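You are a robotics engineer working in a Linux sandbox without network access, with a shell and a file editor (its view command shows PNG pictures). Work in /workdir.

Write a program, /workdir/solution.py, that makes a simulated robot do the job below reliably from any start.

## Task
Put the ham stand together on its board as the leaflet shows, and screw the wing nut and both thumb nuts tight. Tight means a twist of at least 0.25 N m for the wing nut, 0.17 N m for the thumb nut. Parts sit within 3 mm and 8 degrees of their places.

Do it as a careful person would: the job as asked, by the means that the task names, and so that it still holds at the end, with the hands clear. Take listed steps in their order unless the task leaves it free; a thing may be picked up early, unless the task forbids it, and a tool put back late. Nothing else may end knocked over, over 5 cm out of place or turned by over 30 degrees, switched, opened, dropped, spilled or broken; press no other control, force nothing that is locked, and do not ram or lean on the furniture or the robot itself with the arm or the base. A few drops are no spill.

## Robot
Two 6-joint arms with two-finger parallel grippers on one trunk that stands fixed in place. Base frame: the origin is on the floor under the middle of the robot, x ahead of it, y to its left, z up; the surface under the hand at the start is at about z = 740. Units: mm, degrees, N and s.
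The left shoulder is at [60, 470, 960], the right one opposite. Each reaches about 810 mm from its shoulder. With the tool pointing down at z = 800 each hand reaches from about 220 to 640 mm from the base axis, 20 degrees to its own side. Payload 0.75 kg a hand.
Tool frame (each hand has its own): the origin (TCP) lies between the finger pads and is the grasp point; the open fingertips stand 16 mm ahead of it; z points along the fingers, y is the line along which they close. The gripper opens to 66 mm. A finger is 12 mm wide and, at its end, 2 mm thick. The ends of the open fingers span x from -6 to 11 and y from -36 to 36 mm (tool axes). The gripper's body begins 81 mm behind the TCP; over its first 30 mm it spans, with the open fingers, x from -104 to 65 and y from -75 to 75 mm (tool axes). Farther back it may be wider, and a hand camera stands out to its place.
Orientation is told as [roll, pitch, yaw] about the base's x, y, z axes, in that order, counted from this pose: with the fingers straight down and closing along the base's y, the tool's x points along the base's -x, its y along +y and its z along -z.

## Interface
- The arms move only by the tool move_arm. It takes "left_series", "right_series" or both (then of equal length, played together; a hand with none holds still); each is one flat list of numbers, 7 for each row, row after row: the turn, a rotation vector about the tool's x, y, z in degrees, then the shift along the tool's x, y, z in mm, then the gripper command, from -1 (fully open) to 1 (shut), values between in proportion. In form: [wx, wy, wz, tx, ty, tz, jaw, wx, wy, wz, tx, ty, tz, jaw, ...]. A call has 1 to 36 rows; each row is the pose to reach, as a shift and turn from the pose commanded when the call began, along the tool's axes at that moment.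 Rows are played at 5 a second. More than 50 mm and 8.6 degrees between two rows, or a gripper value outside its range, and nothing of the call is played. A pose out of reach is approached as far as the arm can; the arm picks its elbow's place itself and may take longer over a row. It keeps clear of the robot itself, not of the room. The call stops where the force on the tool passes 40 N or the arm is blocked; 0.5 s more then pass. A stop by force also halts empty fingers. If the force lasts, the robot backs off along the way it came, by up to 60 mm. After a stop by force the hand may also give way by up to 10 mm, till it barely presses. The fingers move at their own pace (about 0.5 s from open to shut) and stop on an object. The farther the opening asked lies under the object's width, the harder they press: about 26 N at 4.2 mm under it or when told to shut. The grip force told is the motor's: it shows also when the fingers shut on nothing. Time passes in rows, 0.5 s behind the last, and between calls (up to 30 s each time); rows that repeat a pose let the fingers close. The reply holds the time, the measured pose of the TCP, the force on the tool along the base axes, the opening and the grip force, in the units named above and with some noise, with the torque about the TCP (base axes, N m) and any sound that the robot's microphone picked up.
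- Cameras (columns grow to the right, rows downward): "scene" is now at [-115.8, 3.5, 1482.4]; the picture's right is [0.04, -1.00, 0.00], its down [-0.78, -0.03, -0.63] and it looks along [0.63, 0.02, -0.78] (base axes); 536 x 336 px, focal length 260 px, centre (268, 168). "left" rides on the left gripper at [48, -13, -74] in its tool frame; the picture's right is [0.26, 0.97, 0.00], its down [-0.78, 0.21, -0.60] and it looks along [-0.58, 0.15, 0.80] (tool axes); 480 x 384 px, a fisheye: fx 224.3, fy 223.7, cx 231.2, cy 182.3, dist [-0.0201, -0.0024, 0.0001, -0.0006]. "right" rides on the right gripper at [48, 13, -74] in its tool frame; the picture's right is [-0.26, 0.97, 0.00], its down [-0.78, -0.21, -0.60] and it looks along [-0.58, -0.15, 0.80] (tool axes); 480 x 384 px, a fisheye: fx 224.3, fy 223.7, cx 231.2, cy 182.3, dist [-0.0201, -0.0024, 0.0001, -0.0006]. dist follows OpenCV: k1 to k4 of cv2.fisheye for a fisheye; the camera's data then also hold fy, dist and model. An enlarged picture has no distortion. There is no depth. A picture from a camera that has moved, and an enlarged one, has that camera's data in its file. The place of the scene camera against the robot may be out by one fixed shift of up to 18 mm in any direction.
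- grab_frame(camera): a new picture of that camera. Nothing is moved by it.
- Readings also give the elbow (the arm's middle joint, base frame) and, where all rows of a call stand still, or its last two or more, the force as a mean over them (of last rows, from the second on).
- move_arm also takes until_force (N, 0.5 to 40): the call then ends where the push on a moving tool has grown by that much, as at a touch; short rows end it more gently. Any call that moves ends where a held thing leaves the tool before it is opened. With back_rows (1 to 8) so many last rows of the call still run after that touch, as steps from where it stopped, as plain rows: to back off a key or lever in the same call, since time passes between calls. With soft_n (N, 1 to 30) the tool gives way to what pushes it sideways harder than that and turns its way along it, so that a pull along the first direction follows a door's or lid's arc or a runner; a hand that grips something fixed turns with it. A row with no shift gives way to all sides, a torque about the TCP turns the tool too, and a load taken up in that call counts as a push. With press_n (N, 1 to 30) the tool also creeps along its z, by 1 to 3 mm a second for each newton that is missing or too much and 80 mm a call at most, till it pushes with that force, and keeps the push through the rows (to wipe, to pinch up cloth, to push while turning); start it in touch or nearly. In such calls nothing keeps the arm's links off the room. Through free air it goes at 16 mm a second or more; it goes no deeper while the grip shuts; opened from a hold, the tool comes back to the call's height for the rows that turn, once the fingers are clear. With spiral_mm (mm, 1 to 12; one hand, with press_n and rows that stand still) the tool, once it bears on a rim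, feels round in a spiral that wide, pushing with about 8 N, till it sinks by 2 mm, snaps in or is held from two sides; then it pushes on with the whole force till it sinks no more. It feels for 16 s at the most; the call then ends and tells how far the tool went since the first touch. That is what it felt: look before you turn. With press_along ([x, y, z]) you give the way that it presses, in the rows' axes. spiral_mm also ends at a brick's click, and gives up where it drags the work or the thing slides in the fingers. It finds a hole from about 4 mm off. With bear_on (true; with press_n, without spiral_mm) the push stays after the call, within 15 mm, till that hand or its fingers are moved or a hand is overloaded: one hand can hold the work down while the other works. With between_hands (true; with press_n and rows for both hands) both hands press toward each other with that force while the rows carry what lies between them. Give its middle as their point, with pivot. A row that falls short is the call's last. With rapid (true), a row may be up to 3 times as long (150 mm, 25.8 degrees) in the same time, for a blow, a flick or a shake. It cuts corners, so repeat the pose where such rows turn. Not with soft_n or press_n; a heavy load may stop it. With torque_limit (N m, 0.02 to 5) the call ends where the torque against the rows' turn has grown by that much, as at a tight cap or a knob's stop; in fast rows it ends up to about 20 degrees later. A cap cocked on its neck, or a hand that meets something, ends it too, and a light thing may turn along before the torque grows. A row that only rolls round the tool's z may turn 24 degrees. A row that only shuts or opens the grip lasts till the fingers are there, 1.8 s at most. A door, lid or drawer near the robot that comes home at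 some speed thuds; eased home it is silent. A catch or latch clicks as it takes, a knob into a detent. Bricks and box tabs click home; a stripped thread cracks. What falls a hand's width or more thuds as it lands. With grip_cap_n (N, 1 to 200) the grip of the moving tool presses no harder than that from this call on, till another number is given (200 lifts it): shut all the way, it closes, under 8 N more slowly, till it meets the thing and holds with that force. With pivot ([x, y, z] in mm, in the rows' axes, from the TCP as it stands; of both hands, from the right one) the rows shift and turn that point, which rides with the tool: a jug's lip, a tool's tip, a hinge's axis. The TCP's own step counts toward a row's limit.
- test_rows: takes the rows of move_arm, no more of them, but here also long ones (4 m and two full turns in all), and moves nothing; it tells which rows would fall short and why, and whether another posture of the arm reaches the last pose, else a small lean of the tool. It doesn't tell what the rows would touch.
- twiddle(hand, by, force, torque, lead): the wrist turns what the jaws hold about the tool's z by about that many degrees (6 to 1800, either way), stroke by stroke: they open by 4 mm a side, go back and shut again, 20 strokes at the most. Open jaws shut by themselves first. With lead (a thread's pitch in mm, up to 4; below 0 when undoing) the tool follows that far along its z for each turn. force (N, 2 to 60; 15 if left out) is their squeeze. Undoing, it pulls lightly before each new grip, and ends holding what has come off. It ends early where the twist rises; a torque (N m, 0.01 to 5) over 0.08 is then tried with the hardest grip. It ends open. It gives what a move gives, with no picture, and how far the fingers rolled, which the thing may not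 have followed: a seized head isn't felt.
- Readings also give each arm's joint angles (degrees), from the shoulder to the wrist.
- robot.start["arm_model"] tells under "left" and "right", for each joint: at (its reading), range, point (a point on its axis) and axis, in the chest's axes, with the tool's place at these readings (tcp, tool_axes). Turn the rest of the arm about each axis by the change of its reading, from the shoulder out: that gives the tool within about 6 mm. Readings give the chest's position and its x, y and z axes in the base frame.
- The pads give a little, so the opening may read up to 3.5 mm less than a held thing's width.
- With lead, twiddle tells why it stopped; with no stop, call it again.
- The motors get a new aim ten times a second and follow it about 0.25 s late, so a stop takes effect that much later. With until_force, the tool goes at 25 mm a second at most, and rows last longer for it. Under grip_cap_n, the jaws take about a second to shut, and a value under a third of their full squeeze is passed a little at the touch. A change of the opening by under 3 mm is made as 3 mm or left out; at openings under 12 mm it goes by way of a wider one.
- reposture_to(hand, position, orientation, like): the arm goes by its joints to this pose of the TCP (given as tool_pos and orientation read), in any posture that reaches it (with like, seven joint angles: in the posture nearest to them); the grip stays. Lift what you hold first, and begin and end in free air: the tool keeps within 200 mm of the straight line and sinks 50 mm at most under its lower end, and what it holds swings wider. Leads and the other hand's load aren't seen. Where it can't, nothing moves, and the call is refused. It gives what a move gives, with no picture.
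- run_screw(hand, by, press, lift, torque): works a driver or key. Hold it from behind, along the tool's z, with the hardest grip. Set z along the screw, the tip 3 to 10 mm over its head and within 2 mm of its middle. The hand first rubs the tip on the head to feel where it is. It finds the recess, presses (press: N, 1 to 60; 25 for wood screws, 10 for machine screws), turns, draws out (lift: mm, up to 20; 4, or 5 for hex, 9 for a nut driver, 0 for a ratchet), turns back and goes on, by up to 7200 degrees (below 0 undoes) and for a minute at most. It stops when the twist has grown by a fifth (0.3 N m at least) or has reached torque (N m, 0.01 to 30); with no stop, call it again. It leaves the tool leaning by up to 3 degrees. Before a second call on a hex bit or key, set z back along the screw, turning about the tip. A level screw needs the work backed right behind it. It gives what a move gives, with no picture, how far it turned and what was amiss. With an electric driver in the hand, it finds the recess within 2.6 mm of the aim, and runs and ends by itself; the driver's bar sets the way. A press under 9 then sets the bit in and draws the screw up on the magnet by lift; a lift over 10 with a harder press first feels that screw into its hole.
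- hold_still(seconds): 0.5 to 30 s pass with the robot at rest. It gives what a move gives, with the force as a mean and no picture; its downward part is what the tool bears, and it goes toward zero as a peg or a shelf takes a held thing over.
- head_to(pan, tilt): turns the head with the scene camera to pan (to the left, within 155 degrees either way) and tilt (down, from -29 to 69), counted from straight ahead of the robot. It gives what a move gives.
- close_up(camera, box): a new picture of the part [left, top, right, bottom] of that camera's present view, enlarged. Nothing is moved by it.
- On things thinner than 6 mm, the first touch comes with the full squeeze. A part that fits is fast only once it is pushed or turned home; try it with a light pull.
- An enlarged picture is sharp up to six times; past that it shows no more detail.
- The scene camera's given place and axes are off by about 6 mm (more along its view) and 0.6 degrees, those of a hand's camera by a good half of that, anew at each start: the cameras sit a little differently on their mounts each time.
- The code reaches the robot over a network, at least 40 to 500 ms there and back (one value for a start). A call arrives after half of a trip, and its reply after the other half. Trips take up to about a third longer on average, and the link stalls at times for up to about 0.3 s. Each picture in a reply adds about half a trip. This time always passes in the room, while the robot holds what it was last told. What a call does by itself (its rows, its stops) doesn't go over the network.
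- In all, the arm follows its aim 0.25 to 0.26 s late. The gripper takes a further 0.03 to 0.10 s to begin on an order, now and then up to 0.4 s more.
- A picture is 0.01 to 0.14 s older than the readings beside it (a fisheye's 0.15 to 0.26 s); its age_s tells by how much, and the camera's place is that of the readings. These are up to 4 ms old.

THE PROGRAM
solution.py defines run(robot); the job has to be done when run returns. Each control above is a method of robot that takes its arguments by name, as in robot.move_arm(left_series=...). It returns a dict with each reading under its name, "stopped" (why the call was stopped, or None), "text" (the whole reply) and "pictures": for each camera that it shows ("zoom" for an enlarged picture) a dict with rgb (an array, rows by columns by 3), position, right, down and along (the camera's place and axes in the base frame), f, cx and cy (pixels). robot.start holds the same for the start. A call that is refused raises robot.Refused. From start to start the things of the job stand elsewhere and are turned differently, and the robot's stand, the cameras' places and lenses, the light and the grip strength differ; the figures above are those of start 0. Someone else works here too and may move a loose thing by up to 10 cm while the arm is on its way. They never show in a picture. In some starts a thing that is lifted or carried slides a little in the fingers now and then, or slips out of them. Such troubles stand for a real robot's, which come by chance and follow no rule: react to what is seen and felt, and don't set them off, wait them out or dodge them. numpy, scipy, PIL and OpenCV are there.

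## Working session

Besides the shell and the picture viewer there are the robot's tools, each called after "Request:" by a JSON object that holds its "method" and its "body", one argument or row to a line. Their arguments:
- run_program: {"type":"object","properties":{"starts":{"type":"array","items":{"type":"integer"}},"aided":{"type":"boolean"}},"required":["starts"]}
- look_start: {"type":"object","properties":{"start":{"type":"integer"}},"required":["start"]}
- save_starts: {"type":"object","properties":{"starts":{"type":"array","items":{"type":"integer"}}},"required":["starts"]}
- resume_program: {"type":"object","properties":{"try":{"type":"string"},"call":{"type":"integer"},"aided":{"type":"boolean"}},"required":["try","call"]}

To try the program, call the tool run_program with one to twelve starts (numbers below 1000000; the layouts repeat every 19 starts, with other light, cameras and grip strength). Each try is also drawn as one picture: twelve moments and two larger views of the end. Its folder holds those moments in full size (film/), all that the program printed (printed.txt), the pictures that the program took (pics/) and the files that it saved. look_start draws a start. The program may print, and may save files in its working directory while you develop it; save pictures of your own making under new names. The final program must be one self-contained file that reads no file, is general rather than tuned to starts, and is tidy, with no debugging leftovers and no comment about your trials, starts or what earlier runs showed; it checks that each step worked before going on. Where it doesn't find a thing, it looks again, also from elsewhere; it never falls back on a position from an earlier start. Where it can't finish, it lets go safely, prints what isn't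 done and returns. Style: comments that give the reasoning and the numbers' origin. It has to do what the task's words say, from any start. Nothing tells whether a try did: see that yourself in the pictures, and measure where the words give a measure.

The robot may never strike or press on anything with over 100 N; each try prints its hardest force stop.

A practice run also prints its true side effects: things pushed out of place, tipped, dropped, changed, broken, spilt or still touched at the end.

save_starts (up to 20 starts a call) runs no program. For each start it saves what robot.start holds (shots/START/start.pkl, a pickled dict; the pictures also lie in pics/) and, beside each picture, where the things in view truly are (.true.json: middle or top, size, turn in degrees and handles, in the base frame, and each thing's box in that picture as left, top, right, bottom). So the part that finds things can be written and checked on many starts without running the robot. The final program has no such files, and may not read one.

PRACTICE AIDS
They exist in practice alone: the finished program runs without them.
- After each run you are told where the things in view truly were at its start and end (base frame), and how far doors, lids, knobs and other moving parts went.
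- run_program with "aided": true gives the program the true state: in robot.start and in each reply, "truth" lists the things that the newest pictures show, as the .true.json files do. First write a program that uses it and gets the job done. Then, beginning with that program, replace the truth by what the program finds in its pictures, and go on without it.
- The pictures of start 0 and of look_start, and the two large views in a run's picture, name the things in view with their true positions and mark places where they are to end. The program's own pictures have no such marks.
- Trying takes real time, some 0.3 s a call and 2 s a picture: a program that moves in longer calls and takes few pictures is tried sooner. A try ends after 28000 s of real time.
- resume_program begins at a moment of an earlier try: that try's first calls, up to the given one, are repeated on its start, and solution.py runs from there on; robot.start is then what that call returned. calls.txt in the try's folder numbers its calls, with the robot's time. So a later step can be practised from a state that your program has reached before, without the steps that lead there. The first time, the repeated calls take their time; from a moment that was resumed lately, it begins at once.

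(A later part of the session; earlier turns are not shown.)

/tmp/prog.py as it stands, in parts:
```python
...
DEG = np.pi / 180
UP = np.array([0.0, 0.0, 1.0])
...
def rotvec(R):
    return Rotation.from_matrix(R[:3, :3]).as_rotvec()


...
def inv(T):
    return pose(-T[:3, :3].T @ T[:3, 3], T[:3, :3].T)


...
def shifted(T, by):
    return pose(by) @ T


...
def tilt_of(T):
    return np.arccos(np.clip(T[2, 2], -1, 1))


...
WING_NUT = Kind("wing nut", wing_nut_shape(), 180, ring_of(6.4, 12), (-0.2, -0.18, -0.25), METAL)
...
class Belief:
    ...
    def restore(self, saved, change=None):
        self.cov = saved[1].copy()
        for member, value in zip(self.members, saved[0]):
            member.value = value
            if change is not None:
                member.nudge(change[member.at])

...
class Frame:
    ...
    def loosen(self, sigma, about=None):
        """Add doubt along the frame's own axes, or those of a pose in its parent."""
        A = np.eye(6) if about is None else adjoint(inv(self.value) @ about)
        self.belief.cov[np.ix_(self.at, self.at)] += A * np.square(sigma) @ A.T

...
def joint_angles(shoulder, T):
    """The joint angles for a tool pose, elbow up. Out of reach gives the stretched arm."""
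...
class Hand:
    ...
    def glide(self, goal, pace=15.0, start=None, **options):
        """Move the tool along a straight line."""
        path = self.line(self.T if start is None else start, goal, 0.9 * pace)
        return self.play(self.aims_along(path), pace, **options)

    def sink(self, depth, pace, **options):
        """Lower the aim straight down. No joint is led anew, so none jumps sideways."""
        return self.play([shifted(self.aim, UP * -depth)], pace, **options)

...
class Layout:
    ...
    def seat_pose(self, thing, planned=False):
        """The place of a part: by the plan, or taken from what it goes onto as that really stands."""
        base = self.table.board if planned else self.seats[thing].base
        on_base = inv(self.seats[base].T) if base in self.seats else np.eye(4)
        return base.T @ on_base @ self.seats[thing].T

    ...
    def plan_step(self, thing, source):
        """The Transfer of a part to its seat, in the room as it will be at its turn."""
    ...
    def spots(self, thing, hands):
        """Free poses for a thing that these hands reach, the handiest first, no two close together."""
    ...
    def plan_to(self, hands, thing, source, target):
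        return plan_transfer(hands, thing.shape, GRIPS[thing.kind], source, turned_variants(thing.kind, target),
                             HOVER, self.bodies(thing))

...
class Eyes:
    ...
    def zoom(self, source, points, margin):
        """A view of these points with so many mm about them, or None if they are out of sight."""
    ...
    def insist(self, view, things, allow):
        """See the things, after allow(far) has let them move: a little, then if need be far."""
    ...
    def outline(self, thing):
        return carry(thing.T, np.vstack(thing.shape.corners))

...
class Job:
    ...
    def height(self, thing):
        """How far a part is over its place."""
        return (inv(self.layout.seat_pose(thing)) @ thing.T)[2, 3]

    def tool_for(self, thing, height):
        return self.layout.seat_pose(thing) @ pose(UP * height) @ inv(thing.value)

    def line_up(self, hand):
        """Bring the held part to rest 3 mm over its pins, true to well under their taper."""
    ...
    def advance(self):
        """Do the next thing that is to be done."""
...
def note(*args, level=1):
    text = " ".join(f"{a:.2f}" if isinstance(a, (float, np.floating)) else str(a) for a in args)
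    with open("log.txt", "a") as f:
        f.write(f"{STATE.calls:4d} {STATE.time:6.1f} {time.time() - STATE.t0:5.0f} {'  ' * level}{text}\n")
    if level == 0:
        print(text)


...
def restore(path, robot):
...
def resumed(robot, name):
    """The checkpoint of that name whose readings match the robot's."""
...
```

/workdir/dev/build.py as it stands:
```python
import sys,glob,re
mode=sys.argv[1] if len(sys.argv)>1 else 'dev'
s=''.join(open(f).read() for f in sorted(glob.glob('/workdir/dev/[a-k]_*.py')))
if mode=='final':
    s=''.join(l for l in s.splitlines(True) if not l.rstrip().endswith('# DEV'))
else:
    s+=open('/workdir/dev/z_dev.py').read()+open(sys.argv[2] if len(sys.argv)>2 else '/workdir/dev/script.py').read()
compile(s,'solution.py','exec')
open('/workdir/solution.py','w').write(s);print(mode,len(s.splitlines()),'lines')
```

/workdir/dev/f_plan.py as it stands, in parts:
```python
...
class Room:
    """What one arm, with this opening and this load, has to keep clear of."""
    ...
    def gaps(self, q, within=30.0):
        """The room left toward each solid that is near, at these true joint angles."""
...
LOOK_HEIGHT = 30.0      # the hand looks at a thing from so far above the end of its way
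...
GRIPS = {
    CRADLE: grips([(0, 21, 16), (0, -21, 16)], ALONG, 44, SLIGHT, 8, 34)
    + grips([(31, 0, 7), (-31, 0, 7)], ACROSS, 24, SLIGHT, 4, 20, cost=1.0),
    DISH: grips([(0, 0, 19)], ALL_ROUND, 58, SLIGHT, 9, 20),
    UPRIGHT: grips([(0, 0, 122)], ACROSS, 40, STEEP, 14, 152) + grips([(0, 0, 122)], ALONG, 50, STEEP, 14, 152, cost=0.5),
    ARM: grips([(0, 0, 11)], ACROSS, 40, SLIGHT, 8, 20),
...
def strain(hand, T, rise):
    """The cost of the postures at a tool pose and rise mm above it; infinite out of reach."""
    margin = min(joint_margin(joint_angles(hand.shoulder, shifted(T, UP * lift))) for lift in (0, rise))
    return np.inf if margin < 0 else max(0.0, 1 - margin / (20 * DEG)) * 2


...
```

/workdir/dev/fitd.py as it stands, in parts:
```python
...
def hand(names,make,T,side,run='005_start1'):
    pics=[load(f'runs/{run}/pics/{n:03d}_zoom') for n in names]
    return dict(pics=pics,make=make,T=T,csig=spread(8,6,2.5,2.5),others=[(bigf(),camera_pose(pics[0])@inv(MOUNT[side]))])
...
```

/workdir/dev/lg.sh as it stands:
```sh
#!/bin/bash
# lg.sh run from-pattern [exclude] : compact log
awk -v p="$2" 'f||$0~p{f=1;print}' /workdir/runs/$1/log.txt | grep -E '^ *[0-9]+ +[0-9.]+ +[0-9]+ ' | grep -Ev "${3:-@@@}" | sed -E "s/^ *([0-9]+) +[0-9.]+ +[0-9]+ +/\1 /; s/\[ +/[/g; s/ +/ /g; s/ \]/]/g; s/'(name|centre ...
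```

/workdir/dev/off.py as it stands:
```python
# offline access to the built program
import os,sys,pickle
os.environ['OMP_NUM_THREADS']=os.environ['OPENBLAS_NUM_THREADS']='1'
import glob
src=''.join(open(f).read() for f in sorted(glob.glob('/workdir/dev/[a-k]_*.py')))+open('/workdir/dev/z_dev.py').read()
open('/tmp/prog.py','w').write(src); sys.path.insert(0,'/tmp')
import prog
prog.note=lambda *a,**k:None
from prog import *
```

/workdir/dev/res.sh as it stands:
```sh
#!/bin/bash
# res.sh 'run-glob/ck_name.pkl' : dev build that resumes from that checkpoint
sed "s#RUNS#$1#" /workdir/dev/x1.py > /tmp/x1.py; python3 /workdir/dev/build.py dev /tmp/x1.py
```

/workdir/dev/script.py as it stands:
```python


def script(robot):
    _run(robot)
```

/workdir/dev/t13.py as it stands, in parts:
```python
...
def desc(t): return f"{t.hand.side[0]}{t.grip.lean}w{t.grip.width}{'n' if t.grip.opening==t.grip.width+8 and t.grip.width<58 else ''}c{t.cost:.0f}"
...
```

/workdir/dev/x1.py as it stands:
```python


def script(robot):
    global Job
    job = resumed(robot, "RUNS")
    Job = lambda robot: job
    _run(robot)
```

```bash
cd /workdir
cat > dev/tr.sh <<'EOF'
#!/bin/bash
# tr.sh run n before after [exclude]: log around the n-th TROUBLE
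W=${W:-160} /workdir/dev/lg.sh $1 '^ ' "${5:-in hand|TRUTH|checkpoint}" | sed -E 's/STOPPED move_arm stopped in/ST/; s/; the commanded.*//; s/ moved / m/' > /tmp/lg.txt
n=$(grep -n TROUBLE /tmp/lg.txt | sed -n "$2p" | cut -d: -f1); sed -n "$((n-$3)),$((n+$4))p" /tmp/lg.txt
EOF
chmod +x dev/tr.sh; dev/tr.sh 023_start51 1 34 14; echo ======; dev/tr.sh 023_start52 1 40 8
```

```text
137 down dish [1.07 0.98 1.91] [0.18 0. 0.27]
141 v54 left 0.96 board:116:0.91 dish:200:0.99 m[1.96 0.25]
142 v55 scene 0.83 board:256:0.81 cradle:137:0.81 dish:85:0.91 m[0.19 0.03]
142 fitted dish [0.67 0.66 2.4] [0.14 0.88 0.28]
143 fetch upright left lean 0 w 40 cost 0.80 [480. 379. 746.] to [300. 117. 769.]
143 travel left [480. 382. 952.] via 0 18
145 v56 left 0.93 upright:509:0.93 m[2.55 0.48]
146 arrive left [-2.1 1.4 0.8] 0.35
147 arrive left [0.2 -0.6 -0.1] 0.43
148 v57 left 0.95 upright:530:0.95 m[0.59 0.05]
149 arrive left [1.4 0.1 0.4] 0.31
150 arrive left [0.7 1. 0.6] 0.53
151 arrive left [-0. -0.6 0.5] 0.20
152 v58 left 0.92 upright:452:0.92 m[0.73 0.09]
152 grasp upright miss [-1.03 0.02 -0.15] 0.29
153 width 39.50 of 40
155 v59 left 0.95 upright:463:0.95 m[0.45 0.28]
155 travel left [300. 114. 1082.] via 1 18
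158 v60 left 0.93 upright:168:0.93 m[1.74 0.12]
158 v61 left 0.80 board:16:0.80 m[0.07 0.04]
159 v62 scene 0.93 board:183:0.91 dish:100:0.91 upright:141:0.98 m[0.19 0.04]
159 line up upright [-2.42 0.89 11.71] miss 6.04 doubt 0.86
160 arrive left [0.4 -1.2 -1.2] 0.53
161 arrive left [0.9 0.2 -1.2] 0.29
162 arrive left [0.4 -0.3 -0.8] 0.21
163 arrive left [0.2 -0.1 0.5] 0.15
164 v63 left 0.96 upright:166:0.96 m[0.45 0.06]
164 v64 left 0.80 board:16:0.80 m[0.48 0.07]
165 v65 scene 0.94 board:164:0.91 dish:94:0.95 upright:146:0.98 m[0.08 0.01]
165 line up upright [-0.39 0.07 2.92] miss 0.42 doubt 0.81
166 entered upright [0.43 1.16 170.73] of 178
167 lowered upright [2.33 1.11 19.28]
168 v66 left 0.45 upright:160:0.45 m[3.25 1.27]
168 v67 left 0.53 upright:143:0.53 m[8.09 2.11]
168 TROUBLE the upright isn't in the hand as it should be ['fit', 'slide_on', 'watch', 'check_load']
171 travel left [250. 560. 1100.] via 1 15
180 v68 scene 0.13 board:376:0.13 m[0.12 0.66]
180 v69 scene 0.26 board:373:0.26 m[4.81 0.88]
181 v70 scene 1.00 tray:65:1.00 m[0.67 0.11]
182 v71 scene 0.38 tray:70:0.38 m[0.17 0.03]
182 v72 scene 0.66 tray:69:0.66 m[15.73 13.95]
183 v73 scene 0.13 arm:170:0.13 m[0.14 0.03]
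183 v74 scene 0.34 arm:171:0.34 m[14.16 13.88]
184 v75 scene 0.87 yoke:180:0.87 m[0.31 0.07]
185 v76 scene 0.95 clamp bar:99:0.95 m[0.53 0.65]
186 v77 scene 0.11 wing nut:76:0.11 m[0.11 0.04]
186 v78 scene 0.12 wing nut:78:0.12 m[1.48 1.77]
187 v79 scene 0.83 thumb nut:52:0.83 m[0.59 0.07]
188 v80 scene 0.83 thumb nut:50:0.83 m[5.11 0.13]
======
234 v94 scene 0.82 board:105:0.79 upright:73:0.88 m[6.49 0.37]
234 line up upright [1.4 0.64 5.39] miss 2.22 doubt 0.85
235 arrive left [1.1 0.6 -2.5] 0.34
236 arrive left [-0.9 0.2 0.4] 0.34
237 arrive left [0.2 -0.4 3.6] 0.38
238 arrive left [-1.1 0.2 -2.8] 0.39
239 v95 left 0.93 upright:174:0.93 m[0.24 0.11]
239 v96 left 0.73 board:17:0.73 m[1.19 0.17]
240 v97 scene 0.84 board:100:0.78 upright:75:0.92 m[0.18 0.11]
240 line up upright [-0.9 1.13 0.59] miss 2.11 doubt 0.80
241 arrive left [-0.4 0.5 -0.4] 0.07
242 arrive left [-0.2 -0.9 -0.1] 0.33
243 arrive left [-0.1 0.3 -0.2] 0.21
244 arrive left [0.2 -0.7 -0.5] 0.30
245 v98 left 0.94 upright:174:0.94 m[0.27 0.14]
245 v99 left 0.69 board:19:0.69 m[0.87 0.12]
246 v100 scene 0.86 board:104:0.83 upright:74:0.91 m[0.21 0.09]
246 line up upright [-0.85 -1.28 2.76] miss 1.62 doubt 0.77
247 arrive left [1.6 0.2 -0.3] 0.35
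248 arrive left [1. 1.1 -1.2] 0.20
249 arrive left [-0.3 -0.4 0.7] 0.26
250 arrive left [-0.5 -0.9 0.6] 0.27
251 v101 left 0.94 upright:174:0.94 m[0.39 0.17]
251 v102 left 0.68 board:19:0.68 m[2.06 0.25]
252 v103 scene 0.85 board:101:0.83 upright:74:0.89 m[0.15 0.08]
252 line up upright [-0.84 -0.38 3.79] miss 1.10 doubt 0.76
253 entered upright [-0.46 0.07 169.87] of 178
254 lowered upright [-1.34 -3.86 27.48]
255 v104 left 0.49 upright:167:0.49 m[4.7 1.44]
255 v105 left 0.62 upright:164:0.62 m[9.15 2.46]
255 v106 left 0.58 board:30:0.58 m[2.33 0.51]
256 v107 scene 0.32 board:22:0.36 dish:18:0.84 upright:79:0.20 m[0.21 0.09]
256 v108 scene 0.39 board:25:0.57 dish:20:0.82 upright:75:0.22 m[1.77 1.81]
258 touch 6.07 6.43
259 touch 9.07 8.89
260 touch 12.07 13.63
261 touch 15.07 16.10
262 touch 18.07 17.66
263 touch 21.07 21.13
264 touch 24.07 23.77
264 TROUBLE nothing met the hand on its way down ['fit', 'slide_on', 'touch_down']
267 travel left [250. 560. 1100.] via 1 18
268 ST row 8 (left hand): the force on the tool passed its limit at 40 N (the readings are from after the stop)
268 TROUBLE stopped in row 8 (left hand): the force on the tool passed its limit at 40 N (the readings are from after the stop)
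271 travel left [250. 560. 1100.] via 1 18
272 ST row 26 (left hand): the held thing left the tool
272 TROUBLE stopped in row 26 (left hand): the held thing left the tool
275 travel left [250. 560. 1100.] via 0 18
284 v109 scene 0.06 board:344:0.06 m[0.11 0.12]
```

```bash
cd /workdir; python3 - <<'EOF'
import cv2,numpy as np
def row(run,ns,H=400):
    ims=[cv2.imread(f'runs/{run}/v{n:03d}.jpg') for n in ns]
    return np.hstack([cv2.resize(i,(int(i.shape[1]*H/i.shape[0]),H),interpolation=cv2.INTER_AREA) for i in ims])
r=[row('023_start51',[63,65,67]),row('023_start52',[101,105,107])]
W=max(x.shape[1] for x in r);cv2.imwrite('/tmp/m.jpg',np.vstack([np.pad(x,((0,0),(0,W-x.shape[1]),(0,0))) for x in r]),[1,92])
EOF
for s in 38 39 40 42 45 50; do echo $s; W=120 dev/lg.sh 023_start$s 'fetch upright' | grep -E -m5 'fetch upright|entered|lowered|down upr|fitted upr' ; done
```

```text
38
263 fetch upright left lean 0 w 40 cost 0.80 [489. 447. 743.] to [338. 170. 770.]
298 entered upright [-1.1 -0.92 170.23] of 178
299 lowered upright [0.22 -0.18 17.47]
306 down upright [0.5 0.34 -0.33] [0.04 0.25 -0.22]
311 fitted upright [0.61 -0.37 -0.07] [0.02 -0.2 -0.39]
39
149 fetch upright left lean 0 w 40 cost 0.80 [413. 532. 746.] to [311. 242. 769.]
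177 entered upright [-0.03 0.89 170.87] of 178
178 lowered upright [0.01 0.54 16.79]
185 down upright [-0.17 -0.34 -0.22] [0.09 0.38 -0.21]
190 fitted upright [0.45 -1.88 0.68] [-0.71 -0.18 -0.12]
40
156 fetch upright left lean 0 w 40 cost 0.80 [519. 434. 746.] to [365. 177. 770.]
179 entered upright [-0.61 1.01 171.82] of 178
180 lowered upright [1.49 -0.67 18.66]
186 down upright [0.21 1.23 1.22] [0.2 0.26 0.01]
191 fitted upright [-1.07 1.25 0.85] [0.28 0.25 0.01]
42
140 fetch upright left lean 0 w 40 cost 0.80 [467. 534. 746.] to [305. 258. 770.]
181 entered upright [-0.16 0.35 170.1] of 178
182 lowered upright [-0.31 0.74 16.28]
188 down upright [0.68 0.78 5.33] [0.2 0.13 0.08]
193 fitted upright [0.52 0.49 1.36] [-0.08 -0.05 0.18]
45
133 fetch upright left lean 0 w 40 cost 0.80 [521. 429. 746.] to [339. 171. 770.]
166 entered upright [0.76 0.79 170.54] of 178
167 lowered upright [0.62 1.33 18.75]
173 down upright [-0.57 0.28 0.14] [0.02 0.17 0.09]
178 fitted upright [0.16 -0.06 0.32] [-0.01 -0.18 -0.13]
50
137 fetch upright left lean 0 w 40 cost 0.80 [429. 520. 746.] to [307. 240. 770.]
159 entered upright [0.22 0.13 171.89] of 178
160 lowered upright [0.03 1.22 16.13]
166 down upright [0.11 0.5 1.41] [0.4 0.03 -0.29]
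171 fitted upright [0.17 0.11 1.47] [0.2 0.06 -0.34]
```

View /tmp/m.jpg

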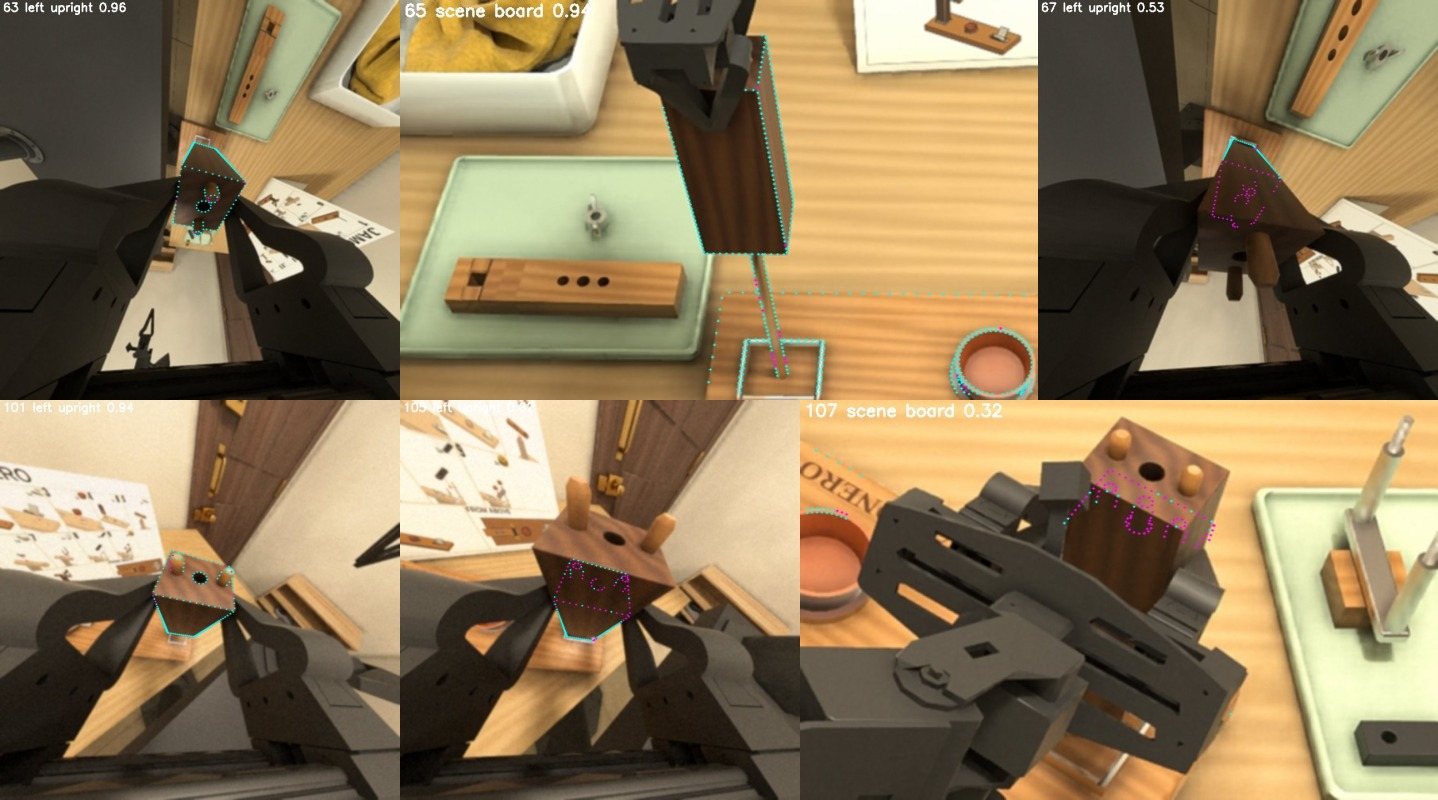

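```bash
cd /workdir; dev/tr.sh 023_start42 1 22 0 'in hand|TRUTH|checkpoint|arrive'; echo ...; dev/tr.sh 023_start42 2 12 0;  echo ...; dev/tr.sh 023_start42 3 14 0 'in hand|TRUTH|checkpoint|arrive'; echo =====; dev/tr.sh 023_start38 1 7 0; echo ...; dev/tr.sh 023_start38 2 9 0; echo ...; dev/tr.sh 023_start38 3 9 0
```

```text
461 travel right [250. -560. 1100.] via 0 18
462 travel left [286. 32. 835.] via 1 18
464 v173 left 0.98 thumb nut:307:0.98 m[5.6 0.19]
466 v174 left 0.99 thumb nut:310:0.99 m[0.39 0.03]
469 v175 left 0.99 thumb nut:309:0.99 m[0.48 0.05]
469 grasp thumb nut miss [0.41 0.25 -0.22] 0.16
470 width 23.60 of 24
472 v176 left 1.00 thumb nut:225:1.00 m[0.6 0.46]
472 travel left [400. 510. 799.] via 1 18
475 v177 left 1.00 thumb nut:225:1.00 m[0.08 0.08]
477 touch 13.38 9.26
481 v178 left 0.94 thumb nut:207:0.94 m[3.89 0.38]
481 fetch yoke right lean 45 w 11 cost 2.70 [429. -195. 748.] to [307. 174. 911.]
481 travel left [250. 560. 1100.] via 0 18
482 travel right [392. -200. 901.] via 0 18
484 v179 right 0.84 yoke:149:0.84 m[1.86 1.02]
486 v180 right 0.89 yoke:181:0.89 m[0.49 0.23]
490 v181 right 0.79 yoke:144:0.79 m[0.29 0.22]
490 grasp yoke miss [0.83 0.27 -0.25] 0.21
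491 width 10.00 of 11
493 v182 right 0.36 yoke:137:0.36 m[1.53 2.45]
493 v183 right 0.53 yoke:112:0.53 m[12.21 1.94]
493 TROUBLE the yoke isn't in the hand as it should be ['fetch', 'check_load']
...
507 v186 scene 0.99 tray:62:0.99 m[0.47 0.17]
508 v187 scene 0.89 clamp bar:56:0.89 m[0.87 0.05]
509 v188 scene 0.76 thumb nut:58:0.76 m[3.56 0.14]
510 v189 scene 0.75 thumb nut:57:0.75 m[2.4 0.12]
510 travel right [271. 165. 1006.] via 0 18
512 v190 right 0.28 yoke:100:0.28 m[0.87 1.13]
512 v191 right 0.56 yoke:88:0.56 m[12.62 7.74]
512 v192 right 0.69 board:15:0.56 arm:44:0.86 wing nut:31:0.51 m[2.08 0.28]
513 v193 scene 0.73 board:38:0.90 upright:36:0.99 arm:182:0.93 wing nut:86:0.50 yoke:126:0.47 m[0.18 0.03]
513 line up yoke [9.04 24.11 -6.48] miss 27.77 doubt 0.71
514 arrive right [9. -1.1 -6.3] 0.89
515 arrive right [-30.2 10.2 3.9] 2.69
516 TROUBLE something is in the way ['fit', 'slide_on', 'line_up', 'arrive']
...
568 travel right [444. -165. 984.] via 0 18
570 find yoke 0.26
570 travel right [250. -560. 1100.] via 0 18
571 travel left [495. 513. 921.] via 0 18
573 find yoke 0.39
573 travel left [250. 560. 1100.] via 0 18
574 travel right [295. -313. 921.] via 0 18
576 find yoke 0.28
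576 travel right [501. -314. 921.] via 0 18
578 find yoke 0.29
578 travel right [284. -513. 921.] via 0 18
580 find yoke 0.38
580 travel right [495. -513. 921.] via 0 18
582 find yoke 0.21
582 TROUBLE the yoke is nowhere to be seen ['search']
=====
122 arrive left [-1.5 -0.3 0.1] 0.19
123 v45 left 0.95 dish:470:0.95 m[0.19 0.07]
124 arrive left [-0.4 -1.4 -0.6] 0.43
125 arrive left [2.4 3.8 1.2] 0.43
126 arrive left [-1.9 -5.5 -1.9] 0.46
127 v46 left 0.10 dish:502:0.10 m[0.11 0.01]
127 v47 left 0.15 dish:515:0.15 m[9.46 0.49]
127 TROUBLE the dish is out of sight ['fetch', 'close_in']
...
188 arrive left [0.9 0.5 -1.4] 0.21
189 arrive left [0.2 0.1 2.3] 0.35
190 v77 left 0.89 dish:197:0.89 m[0.01 0.09]
190 v78 left 0.92 board:129:0.92 m[0.38 0.05]
191 v79 scene 0.87 board:242:0.91 cradle:157:0.83 dish:26:0.82 m[0.17 0.03]
191 line up dish [0.04 0.48 5.28] miss 1.53 doubt 0.30
192 arrive left [1.5 -0.3 0.2] 0.20
193 arrive left [-0.1 0.8 -0.7] 0.47
194 arrive left [-1. 2.1 -3.3] 0.97
195 TROUBLE something is in the way ['fit', 'slide_on', 'line_up', 'arrive']
...
501 travel right [320. -57. 822.] via 1 18
504 v209 right 0.94 clamp bar:130:0.94 m[0.08 0.06]
505 arrive right [2.8 0.5 0.3] 0.37
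506 touch 13.28 6.61
510 v210 right 0.94 clamp bar:179:0.94 m[2.86 0.25]
510 fetch clamp bar left lean 0 w 20 cost 5.30 [326. -58. 770.] to [445. 300. 746.]
510 travel right [250. -560. 1100.] via 0 18
512 travel left [322. -58. 836.] via 1 18
515 v211 left 0.88 clamp bar:229:0.88 m[0.85 0.13]
516 TROUBLE something is in the way ['fetch', 'close_in', 'arrive']
```

```bash
cd /workdir; cat > dev/mv.py <<'EOF'
# mv.py height run:n,n,n run:n,n ... -> /tmp/m.jpg, one row per argument
import sys,cv2,numpy as np
H=int(sys.argv[1]);r=[]
for a in sys.argv[2:]:
    run,ns=a.split(':');ims=[cv2.imread(f'/workdir/runs/{run}/v{int(n):03d}.jpg') for n in ns.split(',')]
    r.append(np.hstack([cv2.resize(i,(int(i.shape[1]*H/i.shape[0]),H),interpolation=cv2.INTER_AREA) for i in ims]))
W=max(x.shape[1] for x in r);cv2.imwrite('/tmp/m.jpg',np.vstack([np.pad(x,((0,0),(0,W-x.shape[1]),(0,0))) for x in r]),[1,92])
EOF
python3 dev/mv.py 360 023_start42:181,182,190,193 023_start38:45,46,77,211; W=120 dev/lg.sh 023_start38 '^ 1[01][0-9] ' 'in hand|TRUTH' | sed -n '1,45p' | grep -E 'fetch dish' -A9;  W=120 dev/lg.sh 023_start38 '^ 127 ' 'in hand|TRUTH|scene' | sed -n '1,60p' | grep -E 'found|fetch|arrive|line' | awk '{$2="";print}' | tr '\n' ';' | cut -c1-1800
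```

```text
118 fetch dish left lean 0 w 58 cost 1.60 [524. 314. 746.] to [343. 18. 770.]
118 travel right [250. -560. 1100.] via 0 18
119 travel left [528. 315. 820.] via 1 18
121 v44 left 1.00 dish:386:1.00 moved [2.97 0.17]
122 arrive left [-1.5 -0.3 0.1] 0.19
123 v45 left 0.95 dish:470:0.95 moved [0.19 0.07]
124 arrive left [-0.4 -1.4 -0.6] 0.43
125 arrive left [2.4 3.8 1.2] 0.43
126 arrive left [-1.9 -5.5 -1.9] 0.46
127 v46 left 0.10 dish:502:0.10 moved [0.11 0.01]
127  the dish is out of sight ['fetch', 'close_in'];149  dish True [484. 319. 746.];149  dish left lean 0 w 58 cost 1.70 [484. 319. 746.] to [343. 17. 770.];153  left [-0.8 1.5 -1.5] 0.16;155  left [-0.1 1.7 0.1] 0.28;156  left [-0.3 -0.3 1.4] 0.06;157  left [0.6 -0.4 -0.3] 0.21;159  left [-0.6 1. -0.7] 0.39;160  left [0.3 0.6 0.7] 0.11;167  up dish [4.1 -5.1 11.41] miss 8.38 doubt 0.35;168  left [3.6 3.4 -0.2] 0.26;169  left [-1.3 2.9 -1.7] 1.09;170  left [1.1 -1.3 2.] 0.86;171  left [-0.1 -0.8 1.1] 0.20;173  up dish [0.75 -0.34 3.46] miss 0.93 doubt 0.32;174  left [0.1 -1. -0.4] 0.30;175  left [0.4 0.3 0.] 0.27;176  left [0.3 1.2 0.6] 0.39;177  left [0.2 0.3 -0.9] 0.26;179  up dish [-0.74 0.44 2.04] miss 1.07 doubt 0.31;180  left [0.7 -0.3 0.3] 0.20;181  left [-0.8 -0.4 0.] 0.25;182  left [0.4 -0.6 0.6] 0.37;183  left [-0.7 0.2 -2.3] 0.47;185  up dish [-0.45 -0.6 0.34] miss 1.83 doubt 0.30;186  left [-0.1 -0. 1.9] 0.42;187  left [-0.8 0.1 -0.2] 0.16;188  left [0.9 0.5 -1.4] 0.21;189  left [0.2 0.1 2.3] 0.35;191  up dish [0.04 0.48 5.28] miss 1.53 doubt 0.30;192  left [1.5 -0.3 0.2] 0.20;193  left [-0.1 0.8 -0.7] 0.47;194  left [-1. 2.1 -3.3] 0.97;195  something is in the way ['fit', 'slide_on', 'line_up', 'arrive'];
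```

View /tmp/m.jpg

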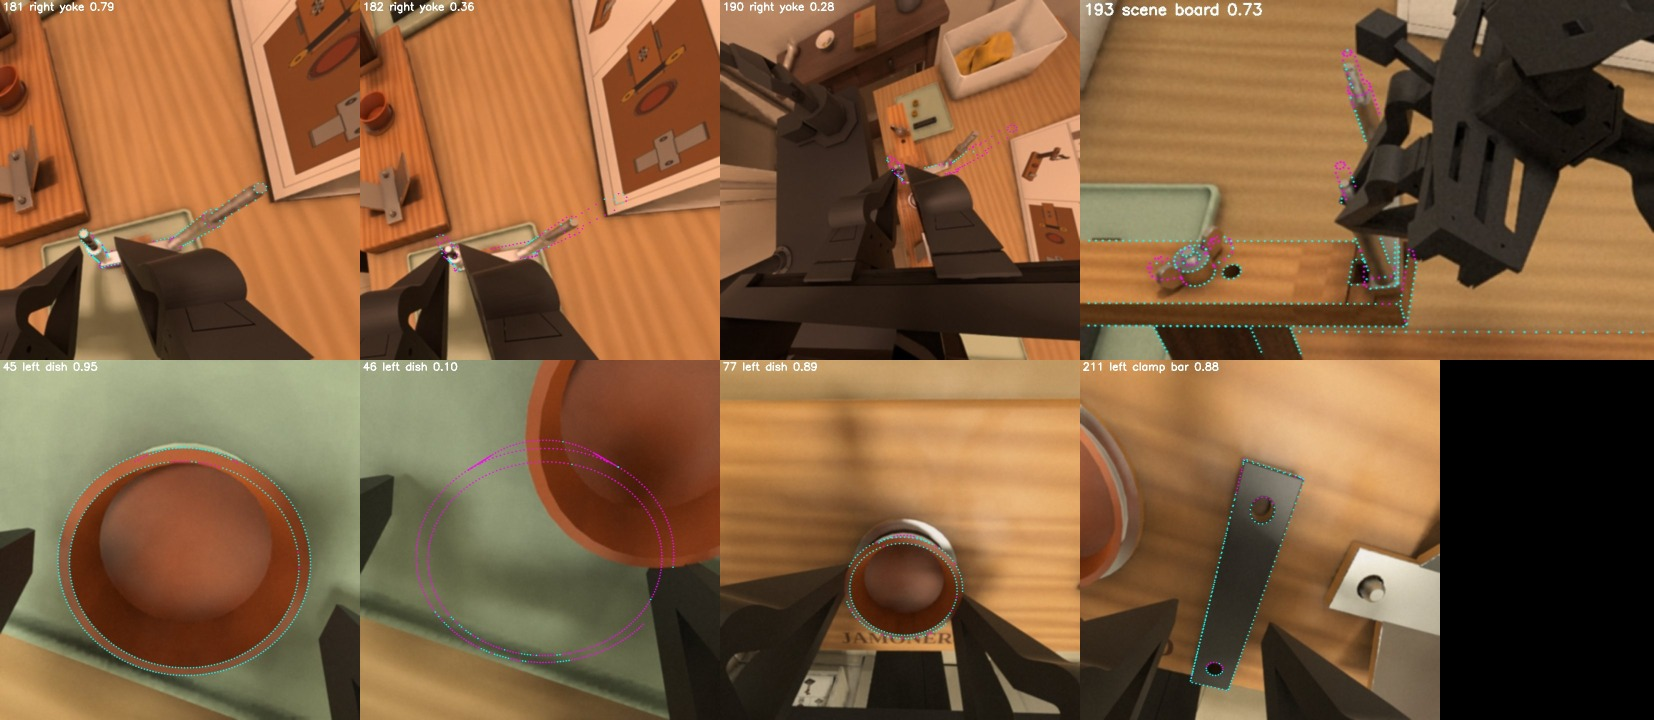

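```bash
cd /workdir/dev; cat > t16.py <<'EOF'
from off import *
np.set_printoptions(precision=0,suppress=True,linewidth=200)
for run in sys.argv[1:]:
    job=restore(f'/workdir/runs/{run}/ck_s5.pkl',None);tb,L=job.table,job.layout
    t=tb.wing_nut;print(run,t.found,t.T[:3,3],tilt_of(t.T)/DEG,(t.T[:3,:3]*100).T.ravel(),'tray',[x.T[:3,3] for x in tb.trays])
    h=job.hands[0]
    for b in tb.clutter:
        for c in b.shape.corners:
            if c.max(0)[1]>200: print(c.min(0),c.max(0)[1:],end=';')
    print();res=[]
    for g in GRIPS[WING_NUT]:
        T=t.T@g.pose;s=strain(h,T,g.rise+LOOK_HEIGHT)
        out=[]
        for name,bodies in (('none',[]),('self',[t]),('tray',tb.trays),('clutter',tb.clutter),('rest',[b for b in tb.known if b is not t and b not in tb.trays])):
            r=Room(h,bodies,g.opening);out.append(min(r.gaps(joint_angles(h.shoulder,shifted(T,UP*z))).min() for z in (0,25,50)))
        if s<np.inf: res.append((round(min(out),1),g.width,g.lean,g.opening,round(s,1),np.array(out),T[:3,2]*100))
    for r in sorted(res,key=lambda r:-r[0])[:6]: print(*r)
EOF
python3 t16.py 023_start40 023_start50; grep -n "wing nut" /workdir/runs/023_start{40,50}/log.txt | grep -v TROUB | cut -c1-150 | head -8; python3 mv.py 300 023_start40:$(grep "scene.*wing nut:" /workdir/runs/023_start40/log.txt | head -2 | sed -E 's/.* v([0-9]+) .*/\1/' | paste -sd,) 023_start50:$(grep "scene.*wing nut:" /workdir/runs/023_start50/log.txt | head -2 | sed -E 's/.* v([0-9]+) .*/\1/' | paste -sd,)
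```

```text
023_start40 True [580. 340. 742.] 27.425112867455038 [ 84.  29. -46. -33.  94.  -2.  43.  17.  89.] tray [array([466., 362., 740.]), array([ 472., -375.,  740.])]
[602. 370. 740.] [425. 822.];[602. 410. 740.] [465. 822.];[617. 450. 740.] [495. 822.];[607. 555. 740.] [585. 822.];[607. 570. 740.] [600. 822.];
1.3 17 -24 25 1.0 [3. 3. 1. 3. 3.] [  -5.   -4. -100.]
0.4 17 -24 31 1.0 [3. 3. 0. 3. 3.] [  -5.   -4. -100.]
-1.4 17 36 31 0.3 [ 3.  3.  3. -1.  3.] [ 15.   3. -99.]
-1.4 17 36 25 0.3 [ 3.  3.  3. -1.  3.] [ 15.   3. -99.]
-11.5 17 24 31 1.0 [  2.   2.   2. -12.   2.] [  -5.   -4. -100.]
-11.5 17 24 25 1.0 [  2.   2.   2. -12.   2.] [  -5.   -4. -100.]
023_start50 True [486. 419. 738.] 21.423486793342544 [ 86. -39. -33.  36.  92. -15.  36.   1.  93.] tray [array([ 375., -287.,  740.]), array([372., 459., 740.])]
[567. 170. 740.] [ 225. 1010.];[567. 210. 740.] [ 265. 1010.];[572. 250. 740.] [ 305. 1010.];[577. 290. 740.] [ 340. 1010.];[502. 465. 740.] [505. 822.];[502. 490. 740.] [545. 822.];[502. 530. 740.] [585. 822.];[532. 570. 740.] [600. 822.];[507. 665. 740.] [695. 822.];
-3.3 17 36 25 0.5 [-2. -2. -2. -3. -2.] [ 21. -24. -95.]
-4.1 17 36 31 0.5 [-3. -3. -3. -4. -3.] [ 21. -24. -95.]
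-4.6 17 -24 31 0.0 [-3. -3. -3. -5. -3.] [  2. -17. -99.]
-4.6 17 -24 25 0.0 [-3. -3. -3. -5. -3.] [  2. -17. -99.]
-4.6 17 24 25 0.3 [-2. -2. -2. -5. -2.] [  2. -17. -99.]
-4.7 17 24 31 0.3 [-3. -3. -3. -5. -3.] [  2. -17. -99.]
/workdir/runs/023_start40/log.txt:21:  11   12.3    86     find wing nut 0.44
/workdir/runs/023_start40/log.txt:22:  11   12.3    86     found wing nut False [0. 0. 0.]
/workdir/runs/023_start40/log.txt:47:  36   82.0   157     find wing nut 0.40
/workdir/runs/023_start40/log.txt:50:  39   94.7   169     find wing nut 0.31
/workdir/runs/023_start40/log.txt:53:  42  106.2   181     find wing nut 0.34
/workdir/runs/023_start40/log.txt:56:  45  116.4   192     find wing nut 0.49
/workdir/runs/023_start40/log.txt:59:  48  127.2   204     find wing nut 0.35
/workdir/runs/023_start40/log.txt:62:  51  137.8   216     find wing nut 0.38
```

View /tmp/m.jpg

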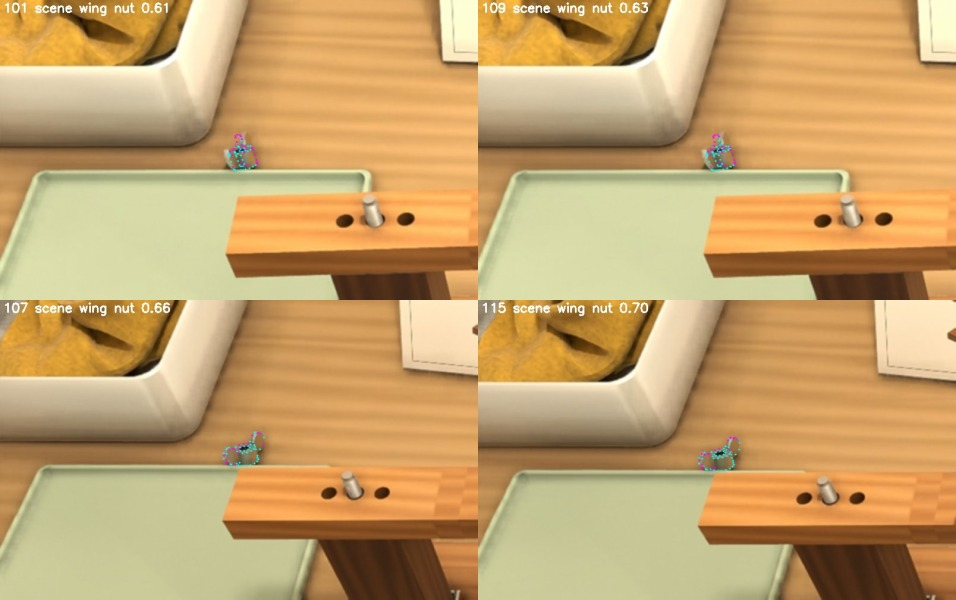

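```bash
cd /workdir/dev; cat > t17.py <<'EOF'
from t13 import *
job=restore(f'/workdir/runs/023_start40/ck_s5.pkl',None);tb,L=job.table,job.layout
t=tb.wing_nut;h=job.hands[0]
p=L.plan_to([h],t,t.T,t.T);print(p and desc(p))
for T in L.spots(t,[h]):
    s=L.plan_step(t,T);p=L.plan_to([h],t,t.T,T);print(T[:3,3],s and desc(s),p and desc(p))
for g in GRIPS[WING_NUT]:
    if g.lean==-24 and g.width==17:
        r=Room(h,L.bodies(t)+[t],g.opening);print(g.opening,[r.gaps(joint_angles(h.shoulder,shifted(t.T@g.pose,UP*z))).min().round(1) for z in (0,5,10,15,20,30,40,50)],g.rise)
EOF
python3 t17.py
```

```text
l-24w17nc18
[505. 345. 746.] l0w41c4 None
[505. 345. 746.] l0w41c4 None
[505. 390. 746.] l0w41c4 None
[505. 390. 746.] l0w41c4 None
[490. 300. 746.] l0w41c4 None
[490. 300. 746.] l0w41c4 None
[520. 435. 746.] l0w41c4 None
[520. 435. 746.] l0w41c4 None
[460. 345. 746.] l0w41c4 None
[460. 345. 746.] l0w41c4 None
31 [np.float64(0.4), np.float64(1.7), np.float64(2.8), np.float64(6.2), np.float64(6.4), np.float64(6.8), np.float64(10.6), np.float64(14.5)] 25.1109545593917
31 [np.float64(-28.6), np.float64(-28.7), np.float64(-28.7), np.float64(-28.8), np.float64(-26.9), np.float64(-21.2), np.float64(-19.0), np.float64(-13.0)] 25.1109545593917
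25 [np.float64(1.3), np.float64(2.7), np.float64(3.8), np.float64(4.7), np.float64(6.6), np.float64(7.5), np.float64(11.3), np.float64(15.1)] 25.1109545593917
25 [np.float64(-28.6), np.float64(-28.7), np.float64(-28.7), np.float64(-28.8), np.float64(-26.9), np.float64(-21.2), np.float64(-19.0), np.float64(-13.0)] 25.1109545593917
```

```bash
cd /workdir/dev; cat > x2.py <<'EOF'


def script(robot):
    job = resumed(robot, "023_start5[12]/ck_s3.pkl")
    def slide_on(hand):
        thing = hand.held; seat = job.layout.seats[thing]
        job.line_up(hand)
        hand.sink(job.height(thing) - seat.entry + 8, 3.0)
        for h in (140, 110, 90, 80, 72, 64, 56, 48, 40, 32, 24, 16):
            r = hand.glide(job.tool_for(thing, h), 8.0)
            off = inv(job.layout.seat_pose(thing)) @ thing.T
            v0 = thing.value
            view = job.eyes.zoom(hand, job.eyes.outline(thing), 25)
            job.eyes.insist(view, [thing], lambda far: thing.loosen(np.r_[1, 1, 12 if far else 3, .02, .02, .02]))
            note("step", h, off[:3, 3], rotvec(off) / DEG, "F", r[hand.side + "_ft_force"], "M", r[hand.side + "_wrist_torque"], "slid", (inv(v0) @ thing.value)[:3, 3], r[hand.side + "_finger_force"], hand.width, r["text"][-80:] if "sound" in r["text"] else "")
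        raise SystemError
    job.slide_on = slide_on
    job.advance(); job.advance()
EOF
python3 build.py dev x2.py; grep checkpoint ../runs/023_start5[12]/log.txt
```

```text
dev 2282 lines
../runs/023_start51/log.txt:  34   71.6   137   checkpoint s1 34
../runs/023_start51/log.txt: 113  216.5   351   checkpoint s2 113
../runs/023_start51/log.txt: 143  265.9   432   checkpoint s3 143
../runs/023_start52/log.txt:  34   75.4   145   checkpoint s1 34
../runs/023_start52/log.txt: 172  327.2   533   checkpoint s2 172
../runs/023_start52/log.txt: 213  400.9   656   checkpoint s3 213
```

Request:
{"method": "resume_program", "body": {
  "try": "023_start51",
  "call": 143
}}

```text
start 51: the program ran to its end; ended at 324 s after 44 calls; force stops 0; side effects: ham upright is still touched; picture: runs/024_start51/film.png
truly, at the start (base frame, mm): ham stand board middle [463.0, -48.0, 844.0], turned -90.0 degrees; hip cradle middle [466.0, -448.0, 765.0], turned 13.0 degrees; drip dish middle [463.0, 235.0, 756.0], turned -90.0 degrees; dark upright middle [468.0, 380.0, 822.0], turned -90.0 degrees; stand arm middle [375.0, 300.0, 756.0], turned 89.0 degrees; hoof yoke middle [449.0, -357.0, 800.0], turned -91.0 degrees; clamp bar middle [364.0, -427.0, 752.0], turned -63.0 degrees; wing nut middle [446.0, 291.0, 756.0], turned -165.0 degrees; thumb nut middle [275.0, -298.0, 746.0], turned 142.0 degrees; thumb nut middle [359.0, -520.0, 752.0], turned -91.0 degrees; yoke tray middle [423.0, -431.0, 753.0], turned -91.0 degrees; upright tray middle [418.0, 310.0, 746.0], turned -90.0 degrees; ham stand leaflet middle [738.0, -121.0, 873.0], turned -86.0 degrees
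truly, at the end (base frame, mm): ham stand board middle [289.0, -46.0, 844.0], turned -90.0 degrees; hip cradle middle [290.0, -195.0, 789.0], turned 90.0 degrees; drip dish middle [290.0, -37.0, 780.0], turned 120.0 degrees; dark upright middle [290.0, 119.0, 862.0], turned 90.0 degrees; stand arm middle [375.0, 300.0, 756.0], turned 89.0 degrees; hoof yoke middle [449.0, -357.0, 800.0], turned -91.0 degrees; clamp bar middle [364.0, -427.0, 752.0], turned -63.0 degrees; wing nut middle [446.0, 291.0, 756.0], turned -165.0 degrees; thumb nut middle [363.0, -585.0, 746.0], turned -7.0 degrees; thumb nut middle [359.0, -520.0, 752.0], turned -91.0 degrees; upright tray middle [418.0, 310.0, 746.0], turned -90.0 degrees; yoke tray middle [423.0, -431.0, 753.0], turned -91.0 degrees
truly, parts that move: right hall console drawer slides from 0 (shut) to 125 (open) mm: 0 at the start, 0 to 0 on the way, 0 at the end
Traceback (most recent call last): | File "solution.py", line 2249, in run | File "solution.py", line 2282, in script | File "solution.py", line 2034, in advance | File "solution.py", line 1953, in fit | File "solution.py", line 2280, in slide_on
end 187 calls 324.10 s 348 real
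```

```bash
cd /workdir; ls runs | tail -3; W=200 dev/lg.sh 024_start51 'resumed' 'arrive|in hand|travel' | tail -42
```

```text
023_start51
023_start52
024_start51
143 resumed (np.float64(4.562476528786639), '/workdir/runs/023_start51/ck_s3.pkl')
143 fetch upright left lean 0 w 40 cost 0.80 [480. 379. 746.] to [300. 117. 769.]
145 v1 left 0.93 upright:505:0.93 moved [2.73 0.47]
147 v2 left 0.96 upright:525:0.96 moved [0.29 0.05]
151 v3 left 0.93 upright:452:0.93 moved [1.06 0.09]
151 grasp upright miss [-0.5 0.22 -0.66] 0.20
152 width 39.90 of 40
154 v4 left 0.95 upright:460:0.95 moved [0.66 0.21]
157 v5 left 0.93 upright:172:0.93 moved [1.72 0.27]
157 v6 left 0.76 board:16:0.76 moved [0.48 0.05]
158 v7 scene 0.93 board:182:0.91 dish:104:0.91 upright:140:0.98 moved [0.18 0.03]
158 line up upright [-1.24 -1.26 9.46] miss 4.40 doubt 0.87
161 v8 left 0.96 upright:166:0.96 moved [0.38 0.08]
161 v9 left 0.82 board:16:0.82 moved [0.42 0.06]
162 v10 scene 0.93 board:165:0.89 dish:88:0.92 upright:145:0.99 moved [0.06 0.02]
162 line up upright [-0.38 0.24 2.25] miss 0.70 doubt 0.80
165 v11 left 0.97 upright:204:0.97 moved [0.39 0.14]
165 step 140 [-1.1 1.52 140.4] [0.28 -0.1 0.08] F [4.6, -7.2, 1.3] M [0.06, 0.14, 0.02] slid [0.08 -0.2 -0.33] 28.10 39.90 
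167 v12 left 0.94 upright:204:0.94 moved [0.09 0.08]
167 step 110 [-0.69 1.39 111.28] [0.21 -0. -0.26] F [1, -0.5, 0.8] M [0.05, 0.04, 0.07] slid [0.08 0.04 -0.] 28.50 39.90 
169 v13 left 0.92 upright:204:0.92 moved [0.08 0.09]
169 step 90 [0.16 1.52 91.9] [0.32 -0.23 0.04] F [0.3, -0.3, 1] M [0.06, 0.07, -0.1] slid [-0.07 -0.02 0.01] 28.30 39.90 
171 v14 left 0.94 upright:204:0.94 moved [0.07 0.04]
171 step 80 [0.5 1.31 82.33] [0.32 -0.28 0.07] F [0, 0.1, 2.3] M [0.1, 0.1, -0.07] slid [-0.07 0. -0.02] 28.10 39.90 
173 v15 left 0.95 upright:206:0.95 moved [0.12 0.05]
173 step 72 [0.33 0.42 73.62] [0.15 -0.24 0.04] F [0.8, -1.1, 1] M [0.1, 0.01, 0.07] slid [0.02 0.08 0.08] 28.20 39.90 
175 v16 left 0.95 upright:204:0.95 moved [0.17 0.08]
175 step 64 [0.72 0.29 64.29] [0.04 -0.12 -0.18] F [-0.7, 0.5, 1.4] M [-0.01, -0.1, 0.08] slid [-0.15 -0.09 -0.02] 28.00 39.90 
177 v17 left 0.95 upright:204:0.95 moved [0.11 0.05]
177 step 56 [0.41 -0.16 56.69] [0.1 -0.26 -0.16] F [1.6, -1.5, 1.2] M [0.11, 0, -0.09] slid [-0.09 0. -0.06] 27.90 39.90 
179 v18 left 0.95 upright:206:0.95 moved [0.19 0.05]
179 step 48 [0.82 0.3 49.73] [0.11 -0.3 -0.15] F [0.9, -0.3, 1.8] M [0.16, 0.06, -0.02] slid [0.12 -0.02 0.14] 27.60 39.90 
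181 v19 left 0.94 upright:204:0.94 moved [0.32 0.14]
181 step 40 [0.88 0.53 41.95] [0.14 -0.23 -0.09] F [1.8, 0.6, 1.3] M [0.16, 0, -0.07] slid [-0.23 -0.2 -0.11] 28.10 39.90 
183 v20 left 0.90 upright:204:0.90 moved [0.35 0.17]
183 step 32 [0.79 0.75 34.02] [0.05 -0.11 0.21] F [0.5, 0.1, 1.2] M [0.19, 0.07, -0.09] slid [-0.24 -0.24 -0.] 28.30 39.90 
185 v21 left 0.88 upright:200:0.88 moved [0.25 0.15]
185 step 24 [0.55 0.84 25.32] [0.16 -0.19 0.18] F [0.1, -0.2, 1.7] M [0.11, 0.04, 0.02] slid [-0.05 -0.24 -0.01] 28.30 39.90 
187 v22 left 0.90 upright:196:0.90 moved [0.17 0.07]
187 step 16 [0.37 0.68 18.21] [0.09 -0.26 0.06] F [1.4, 0.8, 2] M [0.12, 0.02, 0] slid [-0.02 -0.17 -0.01] 28.10 39.90 
187 Traceback (most recent call last):
187 end 187 calls 324.10 s 348 real
```

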